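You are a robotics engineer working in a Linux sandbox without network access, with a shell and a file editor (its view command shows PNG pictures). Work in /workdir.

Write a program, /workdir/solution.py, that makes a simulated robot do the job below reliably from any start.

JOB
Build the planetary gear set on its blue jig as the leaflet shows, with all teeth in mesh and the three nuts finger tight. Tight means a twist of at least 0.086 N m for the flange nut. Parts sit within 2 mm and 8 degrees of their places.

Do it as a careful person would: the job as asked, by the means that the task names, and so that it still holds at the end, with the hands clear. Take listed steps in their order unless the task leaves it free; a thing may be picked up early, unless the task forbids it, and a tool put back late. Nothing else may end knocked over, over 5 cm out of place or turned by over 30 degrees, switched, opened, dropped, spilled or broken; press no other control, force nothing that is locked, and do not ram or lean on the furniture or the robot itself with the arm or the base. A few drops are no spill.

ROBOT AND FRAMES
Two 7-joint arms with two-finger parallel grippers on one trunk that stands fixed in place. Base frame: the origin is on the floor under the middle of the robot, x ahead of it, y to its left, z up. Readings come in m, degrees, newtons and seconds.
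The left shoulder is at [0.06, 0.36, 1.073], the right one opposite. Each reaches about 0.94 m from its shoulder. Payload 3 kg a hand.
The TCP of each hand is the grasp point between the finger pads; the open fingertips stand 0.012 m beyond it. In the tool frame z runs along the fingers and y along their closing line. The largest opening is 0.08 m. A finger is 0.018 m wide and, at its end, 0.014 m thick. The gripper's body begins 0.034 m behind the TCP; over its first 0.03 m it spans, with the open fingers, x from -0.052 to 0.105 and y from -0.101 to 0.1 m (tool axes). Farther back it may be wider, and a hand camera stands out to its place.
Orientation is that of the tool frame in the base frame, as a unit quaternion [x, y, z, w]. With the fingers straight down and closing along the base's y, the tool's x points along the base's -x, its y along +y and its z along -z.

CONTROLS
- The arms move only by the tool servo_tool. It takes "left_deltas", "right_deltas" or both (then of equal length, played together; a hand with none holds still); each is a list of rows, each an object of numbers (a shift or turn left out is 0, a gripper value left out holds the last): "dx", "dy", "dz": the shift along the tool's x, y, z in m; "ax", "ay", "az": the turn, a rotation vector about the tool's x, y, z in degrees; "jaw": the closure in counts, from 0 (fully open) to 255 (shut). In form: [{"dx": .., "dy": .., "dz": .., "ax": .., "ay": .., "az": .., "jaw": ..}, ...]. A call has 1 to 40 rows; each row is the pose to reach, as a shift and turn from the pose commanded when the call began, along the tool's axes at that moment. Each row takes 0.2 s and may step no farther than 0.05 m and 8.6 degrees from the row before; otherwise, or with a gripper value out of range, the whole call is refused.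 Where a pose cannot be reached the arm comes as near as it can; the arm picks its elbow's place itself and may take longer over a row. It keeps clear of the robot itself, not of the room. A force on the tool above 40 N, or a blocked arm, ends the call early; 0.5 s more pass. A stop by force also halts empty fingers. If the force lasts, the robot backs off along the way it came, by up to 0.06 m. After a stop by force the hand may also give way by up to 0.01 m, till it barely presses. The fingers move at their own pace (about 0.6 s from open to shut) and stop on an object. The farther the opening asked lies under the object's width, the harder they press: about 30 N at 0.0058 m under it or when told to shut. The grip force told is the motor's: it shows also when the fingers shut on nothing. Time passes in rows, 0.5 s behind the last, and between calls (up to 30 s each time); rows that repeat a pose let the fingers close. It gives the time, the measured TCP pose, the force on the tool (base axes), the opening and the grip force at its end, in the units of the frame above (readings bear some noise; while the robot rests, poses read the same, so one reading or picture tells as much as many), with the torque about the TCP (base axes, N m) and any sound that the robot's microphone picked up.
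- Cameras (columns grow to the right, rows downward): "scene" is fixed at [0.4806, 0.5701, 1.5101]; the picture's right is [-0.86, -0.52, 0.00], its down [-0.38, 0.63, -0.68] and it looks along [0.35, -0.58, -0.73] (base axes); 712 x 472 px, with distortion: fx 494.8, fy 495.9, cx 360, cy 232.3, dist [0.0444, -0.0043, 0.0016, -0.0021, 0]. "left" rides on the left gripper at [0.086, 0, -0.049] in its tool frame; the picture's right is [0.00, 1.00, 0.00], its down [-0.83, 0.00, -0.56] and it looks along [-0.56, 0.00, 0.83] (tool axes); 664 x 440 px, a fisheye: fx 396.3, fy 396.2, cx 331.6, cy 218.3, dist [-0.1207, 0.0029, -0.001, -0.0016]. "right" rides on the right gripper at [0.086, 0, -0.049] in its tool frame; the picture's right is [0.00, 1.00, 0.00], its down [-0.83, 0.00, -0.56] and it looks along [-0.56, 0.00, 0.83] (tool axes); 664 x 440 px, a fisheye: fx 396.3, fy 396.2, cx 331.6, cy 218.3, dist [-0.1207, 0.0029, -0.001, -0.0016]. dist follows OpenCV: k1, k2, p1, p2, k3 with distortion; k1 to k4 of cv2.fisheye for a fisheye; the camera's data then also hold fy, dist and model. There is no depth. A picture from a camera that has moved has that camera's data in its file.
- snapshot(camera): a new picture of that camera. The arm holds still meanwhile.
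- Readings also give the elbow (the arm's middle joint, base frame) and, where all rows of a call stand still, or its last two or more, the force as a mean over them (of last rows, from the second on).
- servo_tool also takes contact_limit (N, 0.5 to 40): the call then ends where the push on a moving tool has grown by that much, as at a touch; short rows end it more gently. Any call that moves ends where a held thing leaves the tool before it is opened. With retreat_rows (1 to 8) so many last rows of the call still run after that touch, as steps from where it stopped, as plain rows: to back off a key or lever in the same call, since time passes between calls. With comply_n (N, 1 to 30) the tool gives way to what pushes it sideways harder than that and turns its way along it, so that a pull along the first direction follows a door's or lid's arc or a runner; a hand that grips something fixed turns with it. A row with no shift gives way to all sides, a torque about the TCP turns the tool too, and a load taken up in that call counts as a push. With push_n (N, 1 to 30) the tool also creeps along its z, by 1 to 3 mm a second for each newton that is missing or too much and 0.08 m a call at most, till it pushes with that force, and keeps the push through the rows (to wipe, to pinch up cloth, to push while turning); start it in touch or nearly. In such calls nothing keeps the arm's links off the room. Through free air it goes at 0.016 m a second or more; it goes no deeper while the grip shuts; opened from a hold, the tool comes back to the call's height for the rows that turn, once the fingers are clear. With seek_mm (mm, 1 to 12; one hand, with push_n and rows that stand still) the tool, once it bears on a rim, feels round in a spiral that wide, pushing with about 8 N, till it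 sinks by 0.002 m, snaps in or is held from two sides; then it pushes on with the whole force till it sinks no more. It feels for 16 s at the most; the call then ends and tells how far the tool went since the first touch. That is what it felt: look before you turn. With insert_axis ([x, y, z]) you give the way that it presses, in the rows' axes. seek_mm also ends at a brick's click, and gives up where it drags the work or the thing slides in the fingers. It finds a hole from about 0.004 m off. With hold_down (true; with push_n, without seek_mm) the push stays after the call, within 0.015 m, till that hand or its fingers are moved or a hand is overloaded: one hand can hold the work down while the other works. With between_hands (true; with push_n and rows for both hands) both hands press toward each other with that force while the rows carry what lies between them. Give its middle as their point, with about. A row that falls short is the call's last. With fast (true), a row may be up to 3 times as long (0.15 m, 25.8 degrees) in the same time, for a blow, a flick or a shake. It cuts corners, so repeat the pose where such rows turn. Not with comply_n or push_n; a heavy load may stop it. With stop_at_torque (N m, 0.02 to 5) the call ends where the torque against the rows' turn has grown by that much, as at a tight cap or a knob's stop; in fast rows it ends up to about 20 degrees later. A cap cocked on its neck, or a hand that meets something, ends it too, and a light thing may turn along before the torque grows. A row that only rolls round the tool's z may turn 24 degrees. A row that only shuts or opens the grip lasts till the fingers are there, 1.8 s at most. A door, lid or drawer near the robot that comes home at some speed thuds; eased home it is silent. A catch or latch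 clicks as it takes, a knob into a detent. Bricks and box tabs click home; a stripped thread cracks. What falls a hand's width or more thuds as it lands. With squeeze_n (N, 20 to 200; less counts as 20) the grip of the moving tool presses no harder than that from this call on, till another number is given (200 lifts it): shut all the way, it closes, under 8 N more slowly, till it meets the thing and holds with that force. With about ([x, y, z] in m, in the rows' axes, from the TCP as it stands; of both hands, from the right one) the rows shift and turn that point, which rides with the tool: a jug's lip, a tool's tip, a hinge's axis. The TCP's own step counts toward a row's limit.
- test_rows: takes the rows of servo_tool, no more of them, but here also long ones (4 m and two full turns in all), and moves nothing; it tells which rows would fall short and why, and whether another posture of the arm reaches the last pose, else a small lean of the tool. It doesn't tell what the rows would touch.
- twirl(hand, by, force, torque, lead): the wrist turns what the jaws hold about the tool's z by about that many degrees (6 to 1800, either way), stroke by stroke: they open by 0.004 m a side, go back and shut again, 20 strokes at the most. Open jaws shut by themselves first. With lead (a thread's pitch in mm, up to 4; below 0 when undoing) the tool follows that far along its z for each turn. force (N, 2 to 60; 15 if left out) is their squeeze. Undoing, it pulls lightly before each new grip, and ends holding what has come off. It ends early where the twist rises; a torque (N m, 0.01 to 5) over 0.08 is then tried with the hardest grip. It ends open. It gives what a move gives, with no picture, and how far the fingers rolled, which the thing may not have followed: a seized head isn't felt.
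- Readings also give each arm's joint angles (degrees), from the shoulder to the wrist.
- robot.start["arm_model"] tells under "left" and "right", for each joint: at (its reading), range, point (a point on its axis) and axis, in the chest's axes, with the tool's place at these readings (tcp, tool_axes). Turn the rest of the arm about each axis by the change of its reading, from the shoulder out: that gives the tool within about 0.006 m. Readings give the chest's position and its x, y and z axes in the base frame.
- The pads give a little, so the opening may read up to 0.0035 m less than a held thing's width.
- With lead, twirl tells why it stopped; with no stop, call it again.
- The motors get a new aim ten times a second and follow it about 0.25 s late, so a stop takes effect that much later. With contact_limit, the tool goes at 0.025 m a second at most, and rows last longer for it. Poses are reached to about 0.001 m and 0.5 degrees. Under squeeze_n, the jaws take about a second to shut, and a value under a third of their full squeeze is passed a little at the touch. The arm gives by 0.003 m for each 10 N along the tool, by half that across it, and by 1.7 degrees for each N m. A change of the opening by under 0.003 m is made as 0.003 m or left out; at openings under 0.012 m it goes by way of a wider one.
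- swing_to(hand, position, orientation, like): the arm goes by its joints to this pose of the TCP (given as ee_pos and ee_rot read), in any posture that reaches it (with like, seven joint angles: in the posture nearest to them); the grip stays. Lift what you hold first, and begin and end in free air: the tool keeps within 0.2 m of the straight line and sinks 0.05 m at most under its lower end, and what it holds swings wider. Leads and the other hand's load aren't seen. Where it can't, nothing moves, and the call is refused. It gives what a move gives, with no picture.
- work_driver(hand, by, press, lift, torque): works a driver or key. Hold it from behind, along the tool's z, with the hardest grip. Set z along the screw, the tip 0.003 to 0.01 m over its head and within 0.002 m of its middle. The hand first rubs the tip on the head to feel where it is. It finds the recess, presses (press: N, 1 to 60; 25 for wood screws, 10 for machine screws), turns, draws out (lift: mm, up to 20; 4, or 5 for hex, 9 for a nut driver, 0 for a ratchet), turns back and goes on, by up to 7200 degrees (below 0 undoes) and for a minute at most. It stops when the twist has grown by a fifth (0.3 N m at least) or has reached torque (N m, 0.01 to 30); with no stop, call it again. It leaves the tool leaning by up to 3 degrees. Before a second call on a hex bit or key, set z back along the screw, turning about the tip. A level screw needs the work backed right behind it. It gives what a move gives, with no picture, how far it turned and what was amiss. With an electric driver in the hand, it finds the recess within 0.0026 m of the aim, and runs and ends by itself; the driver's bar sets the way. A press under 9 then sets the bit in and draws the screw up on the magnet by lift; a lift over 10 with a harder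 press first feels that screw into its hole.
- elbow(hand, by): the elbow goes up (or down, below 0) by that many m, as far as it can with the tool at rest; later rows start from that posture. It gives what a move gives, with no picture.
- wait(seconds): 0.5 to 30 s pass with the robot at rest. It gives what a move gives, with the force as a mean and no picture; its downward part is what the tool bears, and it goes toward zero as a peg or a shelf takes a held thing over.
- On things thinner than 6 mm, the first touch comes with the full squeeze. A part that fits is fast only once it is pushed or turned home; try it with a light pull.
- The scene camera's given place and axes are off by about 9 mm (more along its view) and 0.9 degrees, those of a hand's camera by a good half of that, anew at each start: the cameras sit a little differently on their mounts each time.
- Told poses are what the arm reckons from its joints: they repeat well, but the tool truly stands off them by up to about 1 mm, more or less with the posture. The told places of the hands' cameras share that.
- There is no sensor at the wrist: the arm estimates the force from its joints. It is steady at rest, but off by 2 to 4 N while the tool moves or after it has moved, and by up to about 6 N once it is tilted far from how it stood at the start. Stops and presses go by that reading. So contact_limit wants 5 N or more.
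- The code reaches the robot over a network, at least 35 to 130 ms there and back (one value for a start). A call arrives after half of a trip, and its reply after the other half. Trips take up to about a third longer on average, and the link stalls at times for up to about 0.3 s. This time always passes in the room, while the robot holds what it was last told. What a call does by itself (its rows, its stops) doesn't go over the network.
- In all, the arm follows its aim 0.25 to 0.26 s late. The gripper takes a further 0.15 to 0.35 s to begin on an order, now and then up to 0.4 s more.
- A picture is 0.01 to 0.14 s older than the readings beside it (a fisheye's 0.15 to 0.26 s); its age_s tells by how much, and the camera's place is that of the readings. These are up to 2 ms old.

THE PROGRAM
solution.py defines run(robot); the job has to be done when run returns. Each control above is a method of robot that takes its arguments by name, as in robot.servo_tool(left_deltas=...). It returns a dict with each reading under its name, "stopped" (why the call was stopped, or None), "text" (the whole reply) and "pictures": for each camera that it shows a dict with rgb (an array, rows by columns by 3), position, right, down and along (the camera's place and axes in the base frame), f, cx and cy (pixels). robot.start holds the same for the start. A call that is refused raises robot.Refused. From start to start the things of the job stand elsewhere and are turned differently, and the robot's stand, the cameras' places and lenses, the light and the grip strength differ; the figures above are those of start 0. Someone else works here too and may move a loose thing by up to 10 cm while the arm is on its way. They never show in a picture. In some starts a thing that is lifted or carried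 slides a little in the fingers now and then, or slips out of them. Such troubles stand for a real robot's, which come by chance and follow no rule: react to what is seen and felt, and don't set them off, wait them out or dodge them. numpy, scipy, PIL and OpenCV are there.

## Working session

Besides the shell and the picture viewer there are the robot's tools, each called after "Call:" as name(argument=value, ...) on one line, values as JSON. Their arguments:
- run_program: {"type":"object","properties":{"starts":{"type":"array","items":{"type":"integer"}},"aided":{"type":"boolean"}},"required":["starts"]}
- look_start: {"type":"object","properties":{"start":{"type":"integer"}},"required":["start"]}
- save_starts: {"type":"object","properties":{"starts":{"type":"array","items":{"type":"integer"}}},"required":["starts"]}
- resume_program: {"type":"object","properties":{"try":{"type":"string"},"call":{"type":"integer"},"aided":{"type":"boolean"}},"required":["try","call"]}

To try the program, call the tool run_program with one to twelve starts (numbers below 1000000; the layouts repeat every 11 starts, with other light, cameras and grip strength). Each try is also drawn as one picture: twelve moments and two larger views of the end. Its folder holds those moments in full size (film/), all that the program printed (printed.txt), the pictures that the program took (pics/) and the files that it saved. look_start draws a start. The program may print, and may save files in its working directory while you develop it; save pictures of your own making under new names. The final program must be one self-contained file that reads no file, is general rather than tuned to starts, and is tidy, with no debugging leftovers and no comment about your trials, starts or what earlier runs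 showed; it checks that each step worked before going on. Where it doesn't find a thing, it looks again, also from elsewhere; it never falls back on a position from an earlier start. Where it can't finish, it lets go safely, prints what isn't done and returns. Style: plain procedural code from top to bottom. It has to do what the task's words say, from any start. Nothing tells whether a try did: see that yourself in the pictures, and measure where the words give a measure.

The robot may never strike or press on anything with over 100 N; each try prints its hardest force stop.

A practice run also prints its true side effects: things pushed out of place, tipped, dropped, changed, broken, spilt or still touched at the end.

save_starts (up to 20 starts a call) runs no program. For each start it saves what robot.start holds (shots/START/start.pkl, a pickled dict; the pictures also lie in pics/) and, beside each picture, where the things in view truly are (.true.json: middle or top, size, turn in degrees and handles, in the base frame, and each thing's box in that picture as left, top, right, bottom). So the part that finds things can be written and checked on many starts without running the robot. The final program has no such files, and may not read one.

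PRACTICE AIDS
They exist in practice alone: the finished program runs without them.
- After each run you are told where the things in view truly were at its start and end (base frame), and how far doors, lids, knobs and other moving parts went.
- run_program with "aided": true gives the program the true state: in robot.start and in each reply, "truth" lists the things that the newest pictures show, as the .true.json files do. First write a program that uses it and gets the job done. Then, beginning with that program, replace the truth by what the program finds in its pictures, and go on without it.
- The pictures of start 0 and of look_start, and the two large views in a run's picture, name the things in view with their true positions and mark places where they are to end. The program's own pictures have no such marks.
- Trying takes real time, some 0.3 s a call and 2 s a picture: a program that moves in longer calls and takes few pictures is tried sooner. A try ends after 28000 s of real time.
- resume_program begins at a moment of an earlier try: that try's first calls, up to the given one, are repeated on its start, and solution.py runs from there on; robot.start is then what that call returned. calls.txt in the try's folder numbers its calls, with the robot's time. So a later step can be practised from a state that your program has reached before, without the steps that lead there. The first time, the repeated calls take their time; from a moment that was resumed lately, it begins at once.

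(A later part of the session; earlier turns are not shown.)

```bash
cd /workdir; wc -l src/*.py; ls runs | tail -30; cat tmp/resume.txt
```

```text
  136 src/10_base.py
  186 src/20_motion.py
  108 src/30_camera.py
   82 src/40_models.py
  154 src/50_match.py
   48 src/55_calib.py
  167 src/60_find.py
   50 src/65_survey.py
  194 src/70_plan.py
  246 src/80_steps.py
   55 src/90_main.py
 1426 total
007_start16
007_start17
007_start18
007_start19
007_start20
007_start21
008_start18
008_start19
009_start18
010_start19
011_start18
012_start18
013_start18
014_start18
015_start18
016_start18
017_start22
017_start23
018_start23
019_start23
020_start24
020_start25
020_start26
020_start27
020_start28
020_start29
020_start30
020_start31
020_start32
020_start33
/workdir/runs/017_start23/cp_507.pkl
```

```bash
cd /workdir; cat src/10_base.py src/20_motion.py src/30_camera.py
```

```text
"""Build the planetary gear set on its jig, in the order of the leaflet.

Lengths are in metres and angles in degrees. Poses are 4 x 4 matrices in the base
frame. A part's frame lies in the middle of its underside, with z along its axis.
The jig's frame lies in the middle of the plane that the gears rest on.
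"""
from functools import lru_cache
from types import SimpleNamespace

import cv2
import numpy as np
from scipy import ndimage
from scipy.optimize import differential_evolution, least_squares
from scipy.spatial import cKDTree
from scipy.spatial.transform import Rotation

MM = 0.001
UP = np.array([0.0, 0.0, 1.0])
HANDS = ("left", "right")
SIDE = {"left": 1, "right": -1}
SHOULDER = {hand: np.array([0.06, 0.36 * SIDE[hand], 1.073]) for hand in HANDS}
FULL_GAP = 0.08
FINGERTIP = 12.3 * MM
CAMERA_PLACE = np.array([0.086, 0.0, -0.049])

# The jig; heights count from the plane that the gears rest on.
TABLE = -40 * MM
PIN_CIRCLE = 43.875 * MM
PIN_TOP = 37 * MM
PIN_SHOULDER = 18.5 * MM
POST_TOP = 13 * MM
BOARD_THICKNESS = 8 * MM
MAP_CELL = 2 * MM

# The parts: radius, height and the turn after which they look the same.
RADIUS = {"washer": 19 * MM, "bearing": 9 * MM, "planet": 19 * MM, "sun": 29 * MM,
          "ring": 69 * MM, "plate": 54 * MM, "nut": 8.5 * MM}
HEIGHT = {"washer": 2 * MM, "bearing": 18 * MM, "planet": 18 * MM, "sun": 58 * MM,
          "ring": 18 * MM, "plate": 17 * MM, "nut": 11 * MM}
PERIOD = {"washer": 1, "bearing": 1, "planet": 360 / 15, "sun": 360 / 24,
          "ring": 360 / 54, "plate": 120, "nut": 60}
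REVERSIBLE = ("washer", "bearing", "planet", "ring")
ORDER = ["washer"] + ["bearing"] * 3 + ["planet"] * 3 + ["sun", "ring", "plate"] + ["nut"] * 3

world = SimpleNamespace()


class Setback(Exception):
    """A step did not work out."""


# ---------------------------------------------------------------- geometry

def turn(vector):
    return Rotation.from_rotvec(vector, degrees=True).as_matrix()


def turn_vector(rotation):
    return Rotation.from_matrix(rotation).as_rotvec(degrees=True)


def spin(angle):
    return turn([0, 0, angle])


def heading(vector):
    return np.degrees(np.arctan2(vector[..., 1], vector[..., 0]))


def wrap(angle, period=360):
    return (angle + period / 2) % period - period / 2


def norm(vectors):
    return np.linalg.norm(vectors, axis=-1)


def unit(vectors):
    return vectors / (norm(vectors)[..., None] + 1e-12)


def swing(start, end):
    """The shortest turn from one direction to another, as a rotation vector."""
    axis = np.cross(start, end)
    return unit(axis) * np.degrees(np.arctan2(norm(axis), np.sum(start * end, -1)))[..., None]


def frame(position=(0, 0, 0), rotation=np.eye(3)):
    pose = np.eye(4)
    pose[:3, :3], pose[:3, 3] = rotation, position
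    return pose


def inverse(pose):
    return np.linalg.inv(pose)


def transform(pose, points):
    return np.asarray(points) @ pose[:3, :3].T + pose[:3, 3]


def shifted(pose, offset):
    return frame(offset) @ pose


def raised(pose, height):
    return shifted(pose, UP * height)


def nudged(pose, step):
    """The pose after a shift (mm) and a turn, both along its own axes."""
    return pose @ frame(np.asarray(step[:3]) * MM, turn(step[3:]))


def difference(pose, other):
    """The shift (mm) and the turn that nudge one pose onto another."""
    delta = inverse(pose) @ other
    return np.r_[delta[:3, 3] / MM, turn_vector(delta[:3, :3])]


def lean(pose):
    """How far a part is from upright."""
    return norm(swing(UP, pose[:3, 2]))


def pointing_down(yaw, tilt=0.0):
    """A tool orientation: fingers down, then tilted about their closing line."""
    return spin(yaw) @ turn([0, tilt + 180, 0])


def circle(radius, height=0.0, count=48, middle=(0, 0)):
    angles = np.linspace(0, 2 * np.pi, count, endpoint=False)
    return np.c_[middle[0] + radius * np.cos(angles), middle[1] + radius * np.sin(angles),
                 np.full(count, height)]


# ---------------------------------------------------------------- moving

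def call(control, **arguments):
    """Use a control of the robot and keep its readings."""
    try:
        reply = getattr(world.robot, control)(**arguments)
    except world.robot.Refused as refusal:
        raise Setback(f"{control} was refused: {refusal}")
    world.readings.update(reply)
    held = world.held
    if held and finger_gap(held.hand) < 0.6 * held.gap:
        world.held = None
        raise Setback(f"the {held.part.kind} slipped out of the fingers")
    return reply


def tool(hand):
    rotation = Rotation.from_quat(world.readings[hand + "_ee_rot"]).as_matrix()
    return frame(world.readings[hand + "_ee_pos"], rotation)


def finger_gap(hand):
    return world.readings[hand + "_finger_gap"]


def jaw_counts(gap):
    return float(np.clip(255 * (1 - gap / FULL_GAP), 0, 255))


def outward(hand, point):
    """The heading from an arm's shoulder to a point."""
    return heading(point - SHOULDER[hand])


def nearer_hand(point):
    return min(HANDS, key=lambda hand: norm(point - SHOULDER[hand]))


def other_hand(hand):
    return HANDS[1 - HANDS.index(hand)]


def wrist_roll(hand, poses):
    """Split tool orientations into the roll from the wrist's mid range and a lean."""
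    leaning = swing(-UP, poses[..., :3, 2])
    level = turn(-leaning) @ poses[..., :3, :3]
    middle = outward(hand, poses[..., :3, 3]) - 45 * SIDE[hand]
    return wrap(heading(-level[..., 0]) - middle), leaning


def spare_reach(hand, poses):
    """How much farther the arm could stretch at these tool poses; below 0 it can't get there."""
    upper_arm, forearm, wrist_offset, hand_length = 0.3266, 0.3928, 0.088, 0.207
    axis = poses[..., :3, 2]
    flange = poses[..., :3, 3] - hand_length * axis - SHOULDER[hand]
    across = flange - np.sum(flange * axis, -1)[..., None] * axis
    wrist = flange - wrist_offset * unit(across)
    length = norm(wrist)
    corner = np.arccos(np.clip((forearm ** 2 + length ** 2 - upper_arm ** 2) / (2 * forearm * length), -1, 1))
    forearm_slope = np.degrees(corner - np.arcsin(wrist[..., 2] / length)) + 12
    tilt = np.degrees(np.arctan2(np.sum(axis[..., :2] * unit(wrist[..., :2]), -1), -axis[..., 2]))
    within_limits = (90 - forearm_slope - tilt > -26) & (abs(wrist_roll(hand, poses)[0]) < 158)
    return np.where(within_limits & (length > 0.3), 0.714 - length, -1.0)


def servo(hand, poses, gap=None, **options):
    """Play tool poses as the rows of one call."""
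    rows = []
    for pose in poses:
        values = difference(tool(hand), pose) * [MM, MM, MM, 1, 1, 1]
        rows.append(dict(zip(("dx", "dy", "dz", "ax", "ay", "az"), values.tolist())))
        if gap is not None:
            rows[-1]["jaw"] = jaw_counts(gap)
    return call("servo_tool", **{hand + "_deltas": rows}, **options)


def straight_path(hand, start, end, step=0.04):
    """Poses along a straight line, with the wrist rolling the way its joint allows."""
    (roll0, lean0), (roll1, lean1) = wrist_roll(hand, start), wrist_roll(hand, end)
    yaw0 = roll0 + outward(hand, start[:3, 3]) - 45 * SIDE[hand]
    yaw1 = roll1 + outward(hand, end[:3, 3]) - 45 * SIDE[hand]
    way = end[:3, 3] - start[:3, 3]
    count = int(np.ceil(max(norm(way) / step, np.hypot(yaw1 - yaw0, norm(lean1 - lean0)) / 7, 1)))
    return [frame(start[:3, 3] + way * t,
                  turn(lean0 + (lean1 - lean0) * t) @ pointing_down(yaw0 + (yaw1 - yaw0) * t))
            for t in np.arange(1, count + 1) / count]


def arrived(hand, pose):
    error = difference(pose, tool(hand))
    return norm(error[:3]) < 8 and norm(error[3:]) < 4


def move(hand, pose, gap=None, step=0.04, rest=0):
    """Go straight to a pose through free air, then stand still for `rest` rows."""
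    path = straight_path(hand, tool(hand), pose, step)
    for first in range(0, len(path), 22):
        rows = path[first:first + 22] + [pose] * rest * (first + 22 >= len(path))
        stopped = servo(hand, rows, gap)["stopped"]
        if not stopped and not arrived(hand, rows[-1]):
            stopped = servo(hand, straight_path(hand, tool(hand), rows[-1], step)[:40])["stopped"]
        if not arrived(hand, rows[-1]):
            raise Setback(f"the {hand} hand was held up: {stopped or 'out of reach'}")


def settle(hand, pose, tolerance=0.3 * MM, tries=5):
    """Work off the small error that joint friction leaves after a move."""
    for _ in range(tries):
        now = tool(hand)
        offset = pose[:3, 3] - now[:3, 3]
        twist = turn_vector(pose[:3, :3] @ now[:3, :3].T)
        if norm(offset * [1, 1, 0.5]) < tolerance and norm(twist) < 0.6:
            return
        aim = frame(now[:3, 3] + 0.7 * offset, turn(0.7 * twist) @ now[:3, :3])
        if arrived(hand, pose):
            servo(hand, [aim] * 2)
        elif lower(hand, pose) and not arrived(hand, pose):
            raise Setback(f"something is in the {hand} hand's way")


def feel(hand, offset, limit=6, step=1.0 * MM):
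    """Shift the tool slowly and tell whether it touched something on the way."""
    count = int(np.clip(np.ceil(norm(offset) / step), 1, 38))
    start = tool(hand)
    rows = [shifted(start, offset * (index + 1) / count) for index in range(count)]
    return bool(servo(hand, rows, contact_limit=limit)["stopped"])


def lower(hand, pose, limit=8, step=2.5 * MM):
    """Go slowly down to a pose and tell whether the tool touched something on the way."""
    return bool(servo(hand, straight_path(hand, tool(hand), pose, step), contact_limit=limit)["stopped"])


def set_gap(hand, gap):
    servo(hand, [tool(hand)] * 2, gap)


def pause(hand):
    """Stand still until the hand camera's picture has caught up."""
    servo(hand, [tool(hand)])


def travel_height():
    return world.jig[2, 3] + 0.11


def rise(hand):
    """Go straight up, slowly at first, until the hand is above everything on the table."""
    start = tool(hand)
    missing = travel_height() - start[2, 3]
    if missing > 50 * MM:
        move(hand, raised(start, 21 * MM), step=7 * MM)
    if missing > 5 * MM:
        move(hand, raised(start, missing), step=25 * MM)


def cross(hand, pose, gap=None, rest=0):
    """Go through the air over the table, round the front of the leaflet."""
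    corners = []
    for end in (tool(hand), pose):
        beyond = transform(inverse(world.jig), end[:3, 3])[0] - 0.08
        if beyond > 0.04:
            corners.append(shifted(end, -beyond * world.jig[:3, 0]))
    if norm((pose - tool(hand))[:2, 3]) > 0.03:
        for corner in corners:
            move(hand, corner, gap)
    move(hand, pose, gap, rest=rest)


def park(hand):
    """Take an arm back to its own side."""
    pose = frame([0.45, 0.42 * SIDE[hand], travel_height() + 0.12], pointing_down(0))
    if norm(tool(hand)[:3, 3] - pose[:3, 3]) > 0.02:
        rise(hand)
        cross(hand, pose)


def travel(hand, pose, gap=None, rest=2):
    """Go to a pose over the top of the things on the table, with the other arm out of the way."""
    park(other_hand(hand))
    rise(hand)
    if pose[2, 3] < travel_height() - 5 * MM:
        cross(hand, raised(pose, travel_height() - pose[2, 3]), gap)
    cross(hand, pose, gap, rest)


# ---------------------------------------------------------------- pictures

def make_view(name, picture):
    """A picture with its camera's data and, for a hand camera, the state of that hand."""
    left, _, right = np.linalg.svd(np.c_[picture["right"], picture["down"], picture["along"]])
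    rgb = picture["rgb"].astype(np.float32)
    view = SimpleNamespace(name=name, lens=picture, told=frame(picture["position"], left @ right),
                           colour=cv2.GaussianBlur(rgb, (0, 0), 1.0), tool=None, gap=None,
                           blockers=[(part.kind, part.pose) for part in world.built])
    if name in HANDS:
        view.tool, view.gap = tool(name), finger_gap(name)
        view.told[:3, 3] = transform(view.tool, CAMERA_PLACE)
    return view


def look(name):
    return make_view(name, call("snapshot", camera=name)["pictures"][name])


def camera(view):
    return view.told @ world.mount[view.name]


def project(view, points):
    """Pixels (column, row) of points given in the base frame."""
    local = transform(inverse(camera(view)), points)
    x, y, z = local[..., 0], local[..., 1], local[..., 2]
    lens, k = view.lens, view.lens["dist"]
    if lens["model"] == "fisheye":
        radius = np.hypot(x, y) + 1e-12
        angle = np.minimum(np.arctan2(radius, z), 1.45)
        square = angle ** 2
        scale = angle * (1 + square * (k[0] + square * (k[1] + square * (k[2] + square * k[3])))) / radius
        u, v = x * scale, y * scale
    else:
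        x, y = np.clip([x, y] / np.maximum(z, 1e-3), -1.5, 1.5)
        square = x ** 2 + y ** 2
        scale = 1 + square * (k[0] + square * (k[1] + square * k[4]))
        u = x * scale + 2 * k[2] * x * y + k[3] * (square + 2 * x * x)
        v = y * scale + 2 * k[3] * x * y + k[2] * (square + 2 * y * y)
    return np.stack([lens["cx"] + lens["f"] * u, lens["cy"] + lens["fy"] * v], -1)


def sample(image, pixels):
    """Image values at a 2D array of pixels; 0 outside the image."""
    return cv2.remap(image, pixels.astype(np.float32), None, cv2.INTER_LINEAR)


def warmth(colour):
    """Above 0 for bronze, below 0 for blue."""
    return (colour[..., 0] - colour[..., 2]) / (colour.sum(-1) + 30)


def level_grid(pose, half_x, half_y, cell):
    x, y = np.meshgrid(np.arange(-half_x, half_x + cell / 2, cell),
                       np.arange(-half_y, half_y + cell / 2, cell), indexing="ij")
    return transform(pose, np.stack([x, y, np.zeros_like(x)], -1))


def ring_mean(image, inner, outer, cell):
    """The mean of an image over a ring round each of its cells."""
    count = int(outer / cell)
    radius = np.hypot(*np.mgrid[-count:count + 1, -count:count + 1]) * cell
    kernel = ((radius >= inner) & (radius <= outer)).astype(np.float32)
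    return cv2.filter2D(image.astype(np.float32), -1, kernel / kernel.sum(), borderType=cv2.BORDER_CONSTANT)


def viewpoint(hand, target, height, roll=0.0, slant=34.0):
    """A tool pose, `height` over a target, whose camera sees the target at `slant` from the vertical.

    With no roll the camera looks away from the shoulder. Out of reach, the pose is drawn back.
    """
    yaw = outward(hand, target) + roll
    ahead = CAMERA_PLACE[0] - (height - CAMERA_PLACE[2]) * np.tan(np.radians(slant))
    pose = frame(target + UP * height + spin(yaw)[:, 0] * ahead, pointing_down(yaw))
    for _ in range(60):
        if spare_reach(hand, pose) > 4 * MM or norm((pose[:3, 3] - SHOULDER[hand])[:2]) < 0.6:
            break
        pose = shifted(pose, -5 * MM * spin(yaw - roll)[:, 0])
    return pose


def spot_jig(views, around, half_size, heights, cell):
    """The middle of the likeliest blue ring with a dark inside, and how well it matches."""
    best = (-1.0, None)
    for height in heights:
        grid = level_grid(frame([around[0], around[1], height]), half_size, half_size, cell)
        score = 0
        for view in views:
            colour = sample(view.colour, project(view, grid))
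            blue = warmth(colour) < -0.08
            score = score + ring_mean(blue, 0.061, 0.072, cell) - ring_mean(blue, 0, 0.056, cell)
            score = score - ring_mean(blue, 0.13, 0.14, cell)
        index = np.unravel_index(score.argmax(), score.shape)
        best = max(best, (score[index], grid[index]), key=lambda entry: entry[0])
    return best


def pin_heading(views, middle):
    """The heading of one of the pins, from the bronze washers round their feet."""
    score = np.zeros(120)
    rings = middle + circle(PIN_CIRCLE, count=360)[:, None] + circle(9.5 * MM, count=16)
    for view in views:
        bronze = warmth(sample(view.colour, project(view, rings))) > 0.18
        score += bronze.mean(1).reshape(3, 120).sum(0)
    return float(ndimage.gaussian_filter1d(score, 4, mode="wrap").argmax())
```

```bash
cd /workdir; cat src/40_models.py src/50_match.py src/55_calib.py
```

```text
# ---------------------------------------------------------------- shapes (in mm)

def disc(radius, middle=(0, 0), corners=64):
    return circle(radius, 0, corners, middle)[:, :2]


def repeated(outline, times):
    """A closed outline made of one piece that is repeated round the axis."""
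    return np.vstack([np.asarray(outline) @ spin(360 * k / times)[:2, :2].T for k in range(times)])


def toothed(teeth, flank):
    """A gear's outline from (radius, half width) pairs that run from a tooth's foot to its tip."""
    return repeated([(x, -y) for x, y in flank] + list(flank[::-1]), teeth)


def layers(kind):
    """A thing as a stack of (outline, holes, bottom, top)."""
    pins = disc(PIN_CIRCLE / MM, corners=3)
    arm = [(11, -19)] + [pins[0] + spin(angle)[:2, 0] * 10 for angle in np.linspace(-75, 75, 11)]
    return {
        "washer": [(disc(19), [disc(8.3)], 0, 2)],
        "bearing": [(disc(8.6), [disc(6.2)], 0, 18)],
        "planet": [(toothed(15, [(14.4, 1.2), (17, 0.9), (18.6, 0.3)]), [disc(9.2)], 0, 18)],
        "sun": [(toothed(24, [(24.5, 1.3), (27, 1.0), (28.9, 0.3)]), [], 0, 18),
                (disc(12), [], 18, 35.5), (disc(10.5), [], 35.5, 58)],
        "ring": [(disc(68.7), [toothed(54, [(63.6, 1.9), (58.7, 0.4)])], 0, 18)],
        "plate": [(repeated(arm, 3), [disc(12.5)] + [disc(4.4, pin) for pin in pins], 0, 5),
                  (disc(17), [disc(12.5)], 5, 17)],
        "nut": [(disc(8.5), [], 0, 1.5), (disc(7.4, corners=6), [], 1.5, 8.5), (disc(6.1), [disc(4)], 8.5, 11)],
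    }[kind]


def along_outline(outline, height, spacing):
    """Evenly spaced points on a closed outline, each with its direction, as rows of six."""
    closed = np.vstack([outline, outline[:1]])
    sides = np.diff(closed, axis=0)
    run_length = np.r_[0, np.cumsum(norm(sides))]
    stations = np.arange(spacing / 2, run_length[-1], spacing)
    side = np.searchsorted(run_length, stations) - 1
    direction = unit(sides[side])
    points = closed[side] + direction * (stations - run_length[side])[:, None]
    return np.c_[points * MM, np.full(len(side), height * MM), direction, np.zeros(len(side))]


@lru_cache(None)
def edges(kind):
    """The sharp edges of a thing."""
    if kind == "jig":
        washers = [along_outline(disc(12, pin), 0, 1.5) for pin in disc(PIN_CIRCLE / MM, corners=3)]
        return np.vstack(washers + [along_outline(disc(60.75), 0, 3)])
    spacing = {"ring": 2.3, "plate": 2.0, "sun": 1.7}.get(kind, 1.2)
    return np.vstack([along_outline(line, height, spacing)
                      for outline, holes, bottom, top in layers(kind)
                      for line in [outline] + holes for height in (bottom, top)
                      if height == top or line is outline and len(line) <= 64])


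@lru_cache(None)
def solid(kind):
    """A thing as half-millimetre cells [z, y, x], with its axis in the middle."""
    cells = np.zeros((120, 301, 301), bool)
    for outline, holes, bottom, top in layers(kind):
        section = np.zeros(cells.shape[1:], np.uint8)
        cv2.fillPoly(section, [np.round(line * 2 + 150).astype(np.int32) for line in [outline] + holes], 1)
        cells[int(2 * bottom) + 1:int(2 * top)] |= cv2.erode(section, np.ones((3, 3))) > 0
    return cells


def hand_boxes(gap):
    """The hand as boxes (low corner, high corner) in the tool's frame, the fingers first."""
    half = gap / 2 / MM
    finger = np.array([[(-9, half, -9), (9, half + 14, FINGERTIP / MM)],
                       [(-10, half + 2, -20), (10, half + 20, -9)],
                       [(-11, half + 2, -36), (11, half + 27, -20)]])
    body = [[(-20, -101, -44), (20, 101, -34)], [(-25, -102, -66), (25, 102, -44)],
            [(-32, -104, -110), (32, 104, -66)],
            [(-52, -22, -90), (-28, 22, -37)], [(73, -15, -85), (107, 15, -44)],
            [(-55, -55, -260), (55, 55, -110)]]
    return np.concatenate([finger, np.sort(finger * [1, -1, 1], axis=1), body]) * MM


# ---------------------------------------------------------------- matching shapes to pictures

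def open_area(view):
    """1 where a hand camera sees past the fingers and the dark corners of its lens."""
    if not hasattr(view, "open"):
        area = np.zeros(view.colour.shape[:2], np.uint8)
        cv2.circle(area, (int(view.lens["cx"]), int(view.lens["cy"])), int(0.52 * area.shape[1]), 1, -1)
        area[:3], area[-3:], area[:, :3], area[:, -3:] = 0, 0, 0, 0
        for box in hand_boxes(view.gap)[:6]:
            corners = np.stack(np.meshgrid(*box.T), -1).reshape(-1, 3)
            pixels = project(view, transform(view.tool, corners))
            cv2.fillConvexPoly(area, cv2.convexHull(np.round(pixels).astype(np.int32)), 0)
        view.open = area
    return view.open


def edge_field(view):
    """The direction of the edge at each pixel as a doubled angle, fading out where there is only grain."""
    if not hasattr(view, "field"):
        down, right = np.gradient(view.colour, axis=(0, 1))
        energy = (right ** 2 + down ** 2).sum(-1)
        doubled = np.dstack([(right ** 2 - down ** 2).sum(-1), 2 * (right * down).sum(-1)])
        view.strength = energy / (energy + 6 * np.median(energy))
        level = 0.5 * (energy + cv2.GaussianBlur(energy, (0, 0), 2.5)) + 6 * np.median(energy)
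        view.field = doubled / level[..., None]
    return view.field


def behind_jig(points, eye):
    """Which points the jig's drum hides from an eye."""
    back = inverse(world.jig)
    points, eye = transform(back, points), transform(back, eye)
    crossing = points + (eye - points) * (-points[..., 2] / (eye[2] - points[..., 2]))[..., None]
    return (points[..., 2] < -8 * MM) & (np.minimum(norm(crossing[..., :2]), norm(points[..., :2])) < 0.073)


def flanks(kind, eye):
    """Lines along a slim, round part: its two outlines and, seen from the side, its needles or splines."""
    if kind not in ("bearing", "sun") or abs(unit(eye)[2]) > 0.94:
        return np.zeros((0, 6))
    radius, bottom, top = (8.7, 2, 17) if kind == "bearing" else (10.5, 37, 57)
    angles = np.array([-87, 87] + [-40, -20, 0, 20, 40] * int(abs(unit(eye)[2]) < 0.5))
    angles, heights = np.meshgrid(np.radians(heading(eye) + angles), np.arange(bottom, top, 1.2))
    points = np.c_[radius * np.cos(angles.ravel()), radius * np.sin(angles.ravel()), heights.ravel()]
    return np.c_[points * MM, np.tile(UP, (len(points), 1))]


def hidden_by(kind, pose, points, eye):
    """Which points a part hides from an eye."""
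    back = inverse(pose)
    points, eye = transform(back, points), transform(back, eye)
    rays = points[:, None] / MM + unit(eye - points)[:, None] * np.r_[1, 1.5, 2, 3, 4, 6:64:4][:, None]
    x, y, z = np.clip(np.round(rays * 2 + [150, 150, 0]), 0, [300, 300, 119]).astype(int).T
    return solid(kind)[z, y, x].any(0)


def visible_edges(kind, pose, view):
    """The edges of a thing at this pose that a view can show."""
    eye = camera(view)[:3, 3]
    lines = np.vstack([edges(kind), flanks(kind, transform(inverse(pose), eye))])
    points = transform(pose, lines[:, :3])
    seen = sample(open_area(view), project(view, points)[None])[0] > 0
    if kind in RADIUS:
        seen &= ~hidden_by(kind, pose, points, eye) & ~behind_jig(points, eye)
    for other, where in view.blockers:
        if other != kind and norm(where[:3, 3] - pose[:3, 3]) < 0.1:
            seen &= ~hidden_by(other, where, points, eye)
    return lines[seen]


def edge_pixels(view, pose, lines):
    """Where edges lie in a picture, and their normals there."""
    pixels = project(view, transform(pose, lines[:, :3]))
    tangent = unit(project(view, transform(pose, lines[:, :3] + 0.1 * MM * lines[:, 3:])) - pixels)
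    return pixels, tangent[:, ::-1] * [1, -1]


def agreement(kind, pose, views, offsets=np.zeros((1, 3))):
    """How well the pictures' edges run along those of a thing (0 to about 1), for each shift of its pose."""
    total, count = np.zeros(len(offsets)), 0
    for view in views:
        lines = visible_edges(kind, pose, view)
        if len(lines):
            pixels, normal = edge_pixels(view, pose, lines)
            moved = project(view, transform(pose, lines[:, :3]) + MM * np.eye(3)[:, None])
            places = pixels + np.tensordot(offsets / MM, moved - pixels, 1)
            doubled = np.c_[normal[:, 0] ** 2 - normal[:, 1] ** 2, 2 * normal[:, 0] * normal[:, 1]]
            total += sample(edge_field(view), places).reshape(len(offsets), -1) @ doubled.ravel()
            count += len(lines)
    return total / max(count, min(0.7 * len(edges(kind)), 120))


def offset_grid(half_size, step):
    return level_grid(np.eye(4), half_size, half_size, step).reshape(-1, 3)


def search(kind, poses, views, offsets, keep=1):
    """The best few of these poses, each at its best shift."""
    found = []
    for pose in poses:
        scores = agreement(kind, pose, views, offsets)
        found.append((scores.max(), shifted(pose, offsets[scores.argmax()])))
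    return sorted(found, key=lambda entry: -entry[0])[:keep]


def nearest_edges(view, pixels, normal, span, by_hue):
    """How far along each normal the picture's edge lies, and how clear it is."""
    steps = np.arange(-span - 0.5, span + 0.51, 0.25)
    places = pixels[:, None] + steps[:, None] * normal[:, None]
    colour = cv2.remap(view.colour, places.astype(np.float32), None, cv2.INTER_CUBIC)
    change = colour[:, 4:] - colour[:, :-4]
    slope = abs(change[..., 0] - change[..., 2]) if by_hue else norm(change)
    doubled = np.c_[normal[:, 0] ** 2 - normal[:, 1] ** 2, 2 * normal[:, 0] * normal[:, 1]]
    aligned = np.clip((sample(edge_field(view), places[:, 2:-2]) * doubled[:, None]).sum(-1), 0, 1)
    peaks = slope >= ndimage.maximum_filter1d(slope, 7, axis=1)
    peaks[:, [0, -1]] = False
    merit = peaks * np.sqrt(slope) * aligned * (1 - 0.5 * (steps[2:-2] / span) ** 2)
    rows, best = np.arange(len(pixels)), merit.argmax(1)
    return steps[2:-2][best], (aligned * peaks)[rows, best]


def fit(kind, pose, views, spread, prior=None, axes=np.eye(4), spans=(4, 3, 2, 2)):
    """Pull a pose onto the pictures' edges.

    `spread` says how far it is expected to lie from `prior`, in mm and degrees along `axes`,
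    a frame that rides on the thing.
    """
    def stepped(step):
        return nudged(pose @ axes, step) @ inverse(axes)

    prior = pose if prior is None else prior
    for span in spans:
        rows, errors, weights = [np.zeros((0, 6))], [[]], [[]]
        for view in views:
            lines = visible_edges(kind, pose, view)
            if len(lines):
                pixels, normal = edge_pixels(view, pose, lines)
                error, weight = nearest_edges(view, pixels, normal, span, kind in ("jig", "washer"))
                moved = [project(view, transform(stepped(step), lines[:, :3])) for step in 0.1 * np.eye(6)]
                rows.append(((moved - pixels) * normal).sum(-1).T / 0.1)
                errors.append(error)
                weights.append(weight)
        rows, errors, weights = np.vstack(rows), np.concatenate(errors), np.concatenate(weights)
        pull = difference(pose @ axes, prior @ axes)
        stiffness = 2.0 / np.square(spread)
        step = np.zeros(6)
        for scale in (span, span / 2, span / 3, span / 3):
            trust = weights / (1 + ((errors - rows @ step) / scale) ** 2) ** 2
            step = np.linalg.solve(rows.T @ (rows * trust[:, None]) + np.diag(stiffness),
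                                   rows.T @ (trust * errors) + stiffness * pull)
        pose = stepped(step)
    return agreement(kind, pose, views)[0], pose


# ---------------------------------------------------------------- the jig and the cameras

def jig_in_view(view):
    """The jig's pose as a single picture shows it, and how well that matches."""
    middles, pixels = circle(PIN_CIRCLE, count=3), []
    for middle in middles:
        grid = level_grid(world.jig @ frame(middle), 0.04, 0.04, 0.5 * MM)
        bronze = warmth(sample(view.colour, project(view, grid))) > 0.15
        score = ring_mean(bronze, 7 * MM, 12 * MM, 0.5 * MM) - ring_mean(bronze, 12.5 * MM, 16 * MM, 0.5 * MM)
        pixels.append(project(view, grid.reshape(-1, 3)[score.argmax()]))

    def misfit(step):
        seen = project(view, transform(nudged(world.jig, step), middles))
        return np.r_[(seen - pixels).ravel(), step / [10, 10, 10, 1, 1, 2]]

    rough = nudged(world.jig, least_squares(misfit, np.zeros(6), loss="soft_l1").x)
    return fit("jig", rough, [view], [9, 9, 9, 2, 2, 2], spans=(8, 5, 3, 2, 2))


def calibrate(views, height_spread):
    """Find the jig's pose and how the hand cameras really sit on their mounts."""
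    sightings = []
    for view in views:
        score, pose = jig_in_view(view)
        if score > 0.55:
            sightings.append((view, inverse(camera(view)) @ pose))
    if any(sum(view.name == hand for view, _ in sightings) < 3 for hand in {view.name for view in views}):
        raise Setback("the jig does not show clearly")

    def unpack(values):
        jig = nudged(world.jig, np.r_[values[:3], 0, 0, values[3]])
        return jig, {"left": nudged(np.eye(4), values[4:10]), "right": nudged(np.eye(4), values[10:])}

    def misfit(values):
        jig, mount = unpack(values)
        errors = [values / np.r_[50, 50, height_spread / MM, 10, ([4] * 3 + [0.5] * 3) * 2]]
        for view, seen in sightings:
            errors.append(difference(jig, view.told @ mount[view.name] @ seen) / ([0.3] * 3 + [0.2] * 3))
        return np.concatenate(errors)

    solution = least_squares(misfit, np.zeros(16), loss="soft_l1", f_scale=2)
    world.jig, mount = unpack(solution.x)
    world.mount.update(mount)
    for view in views:
        del view.open
    return solution
```

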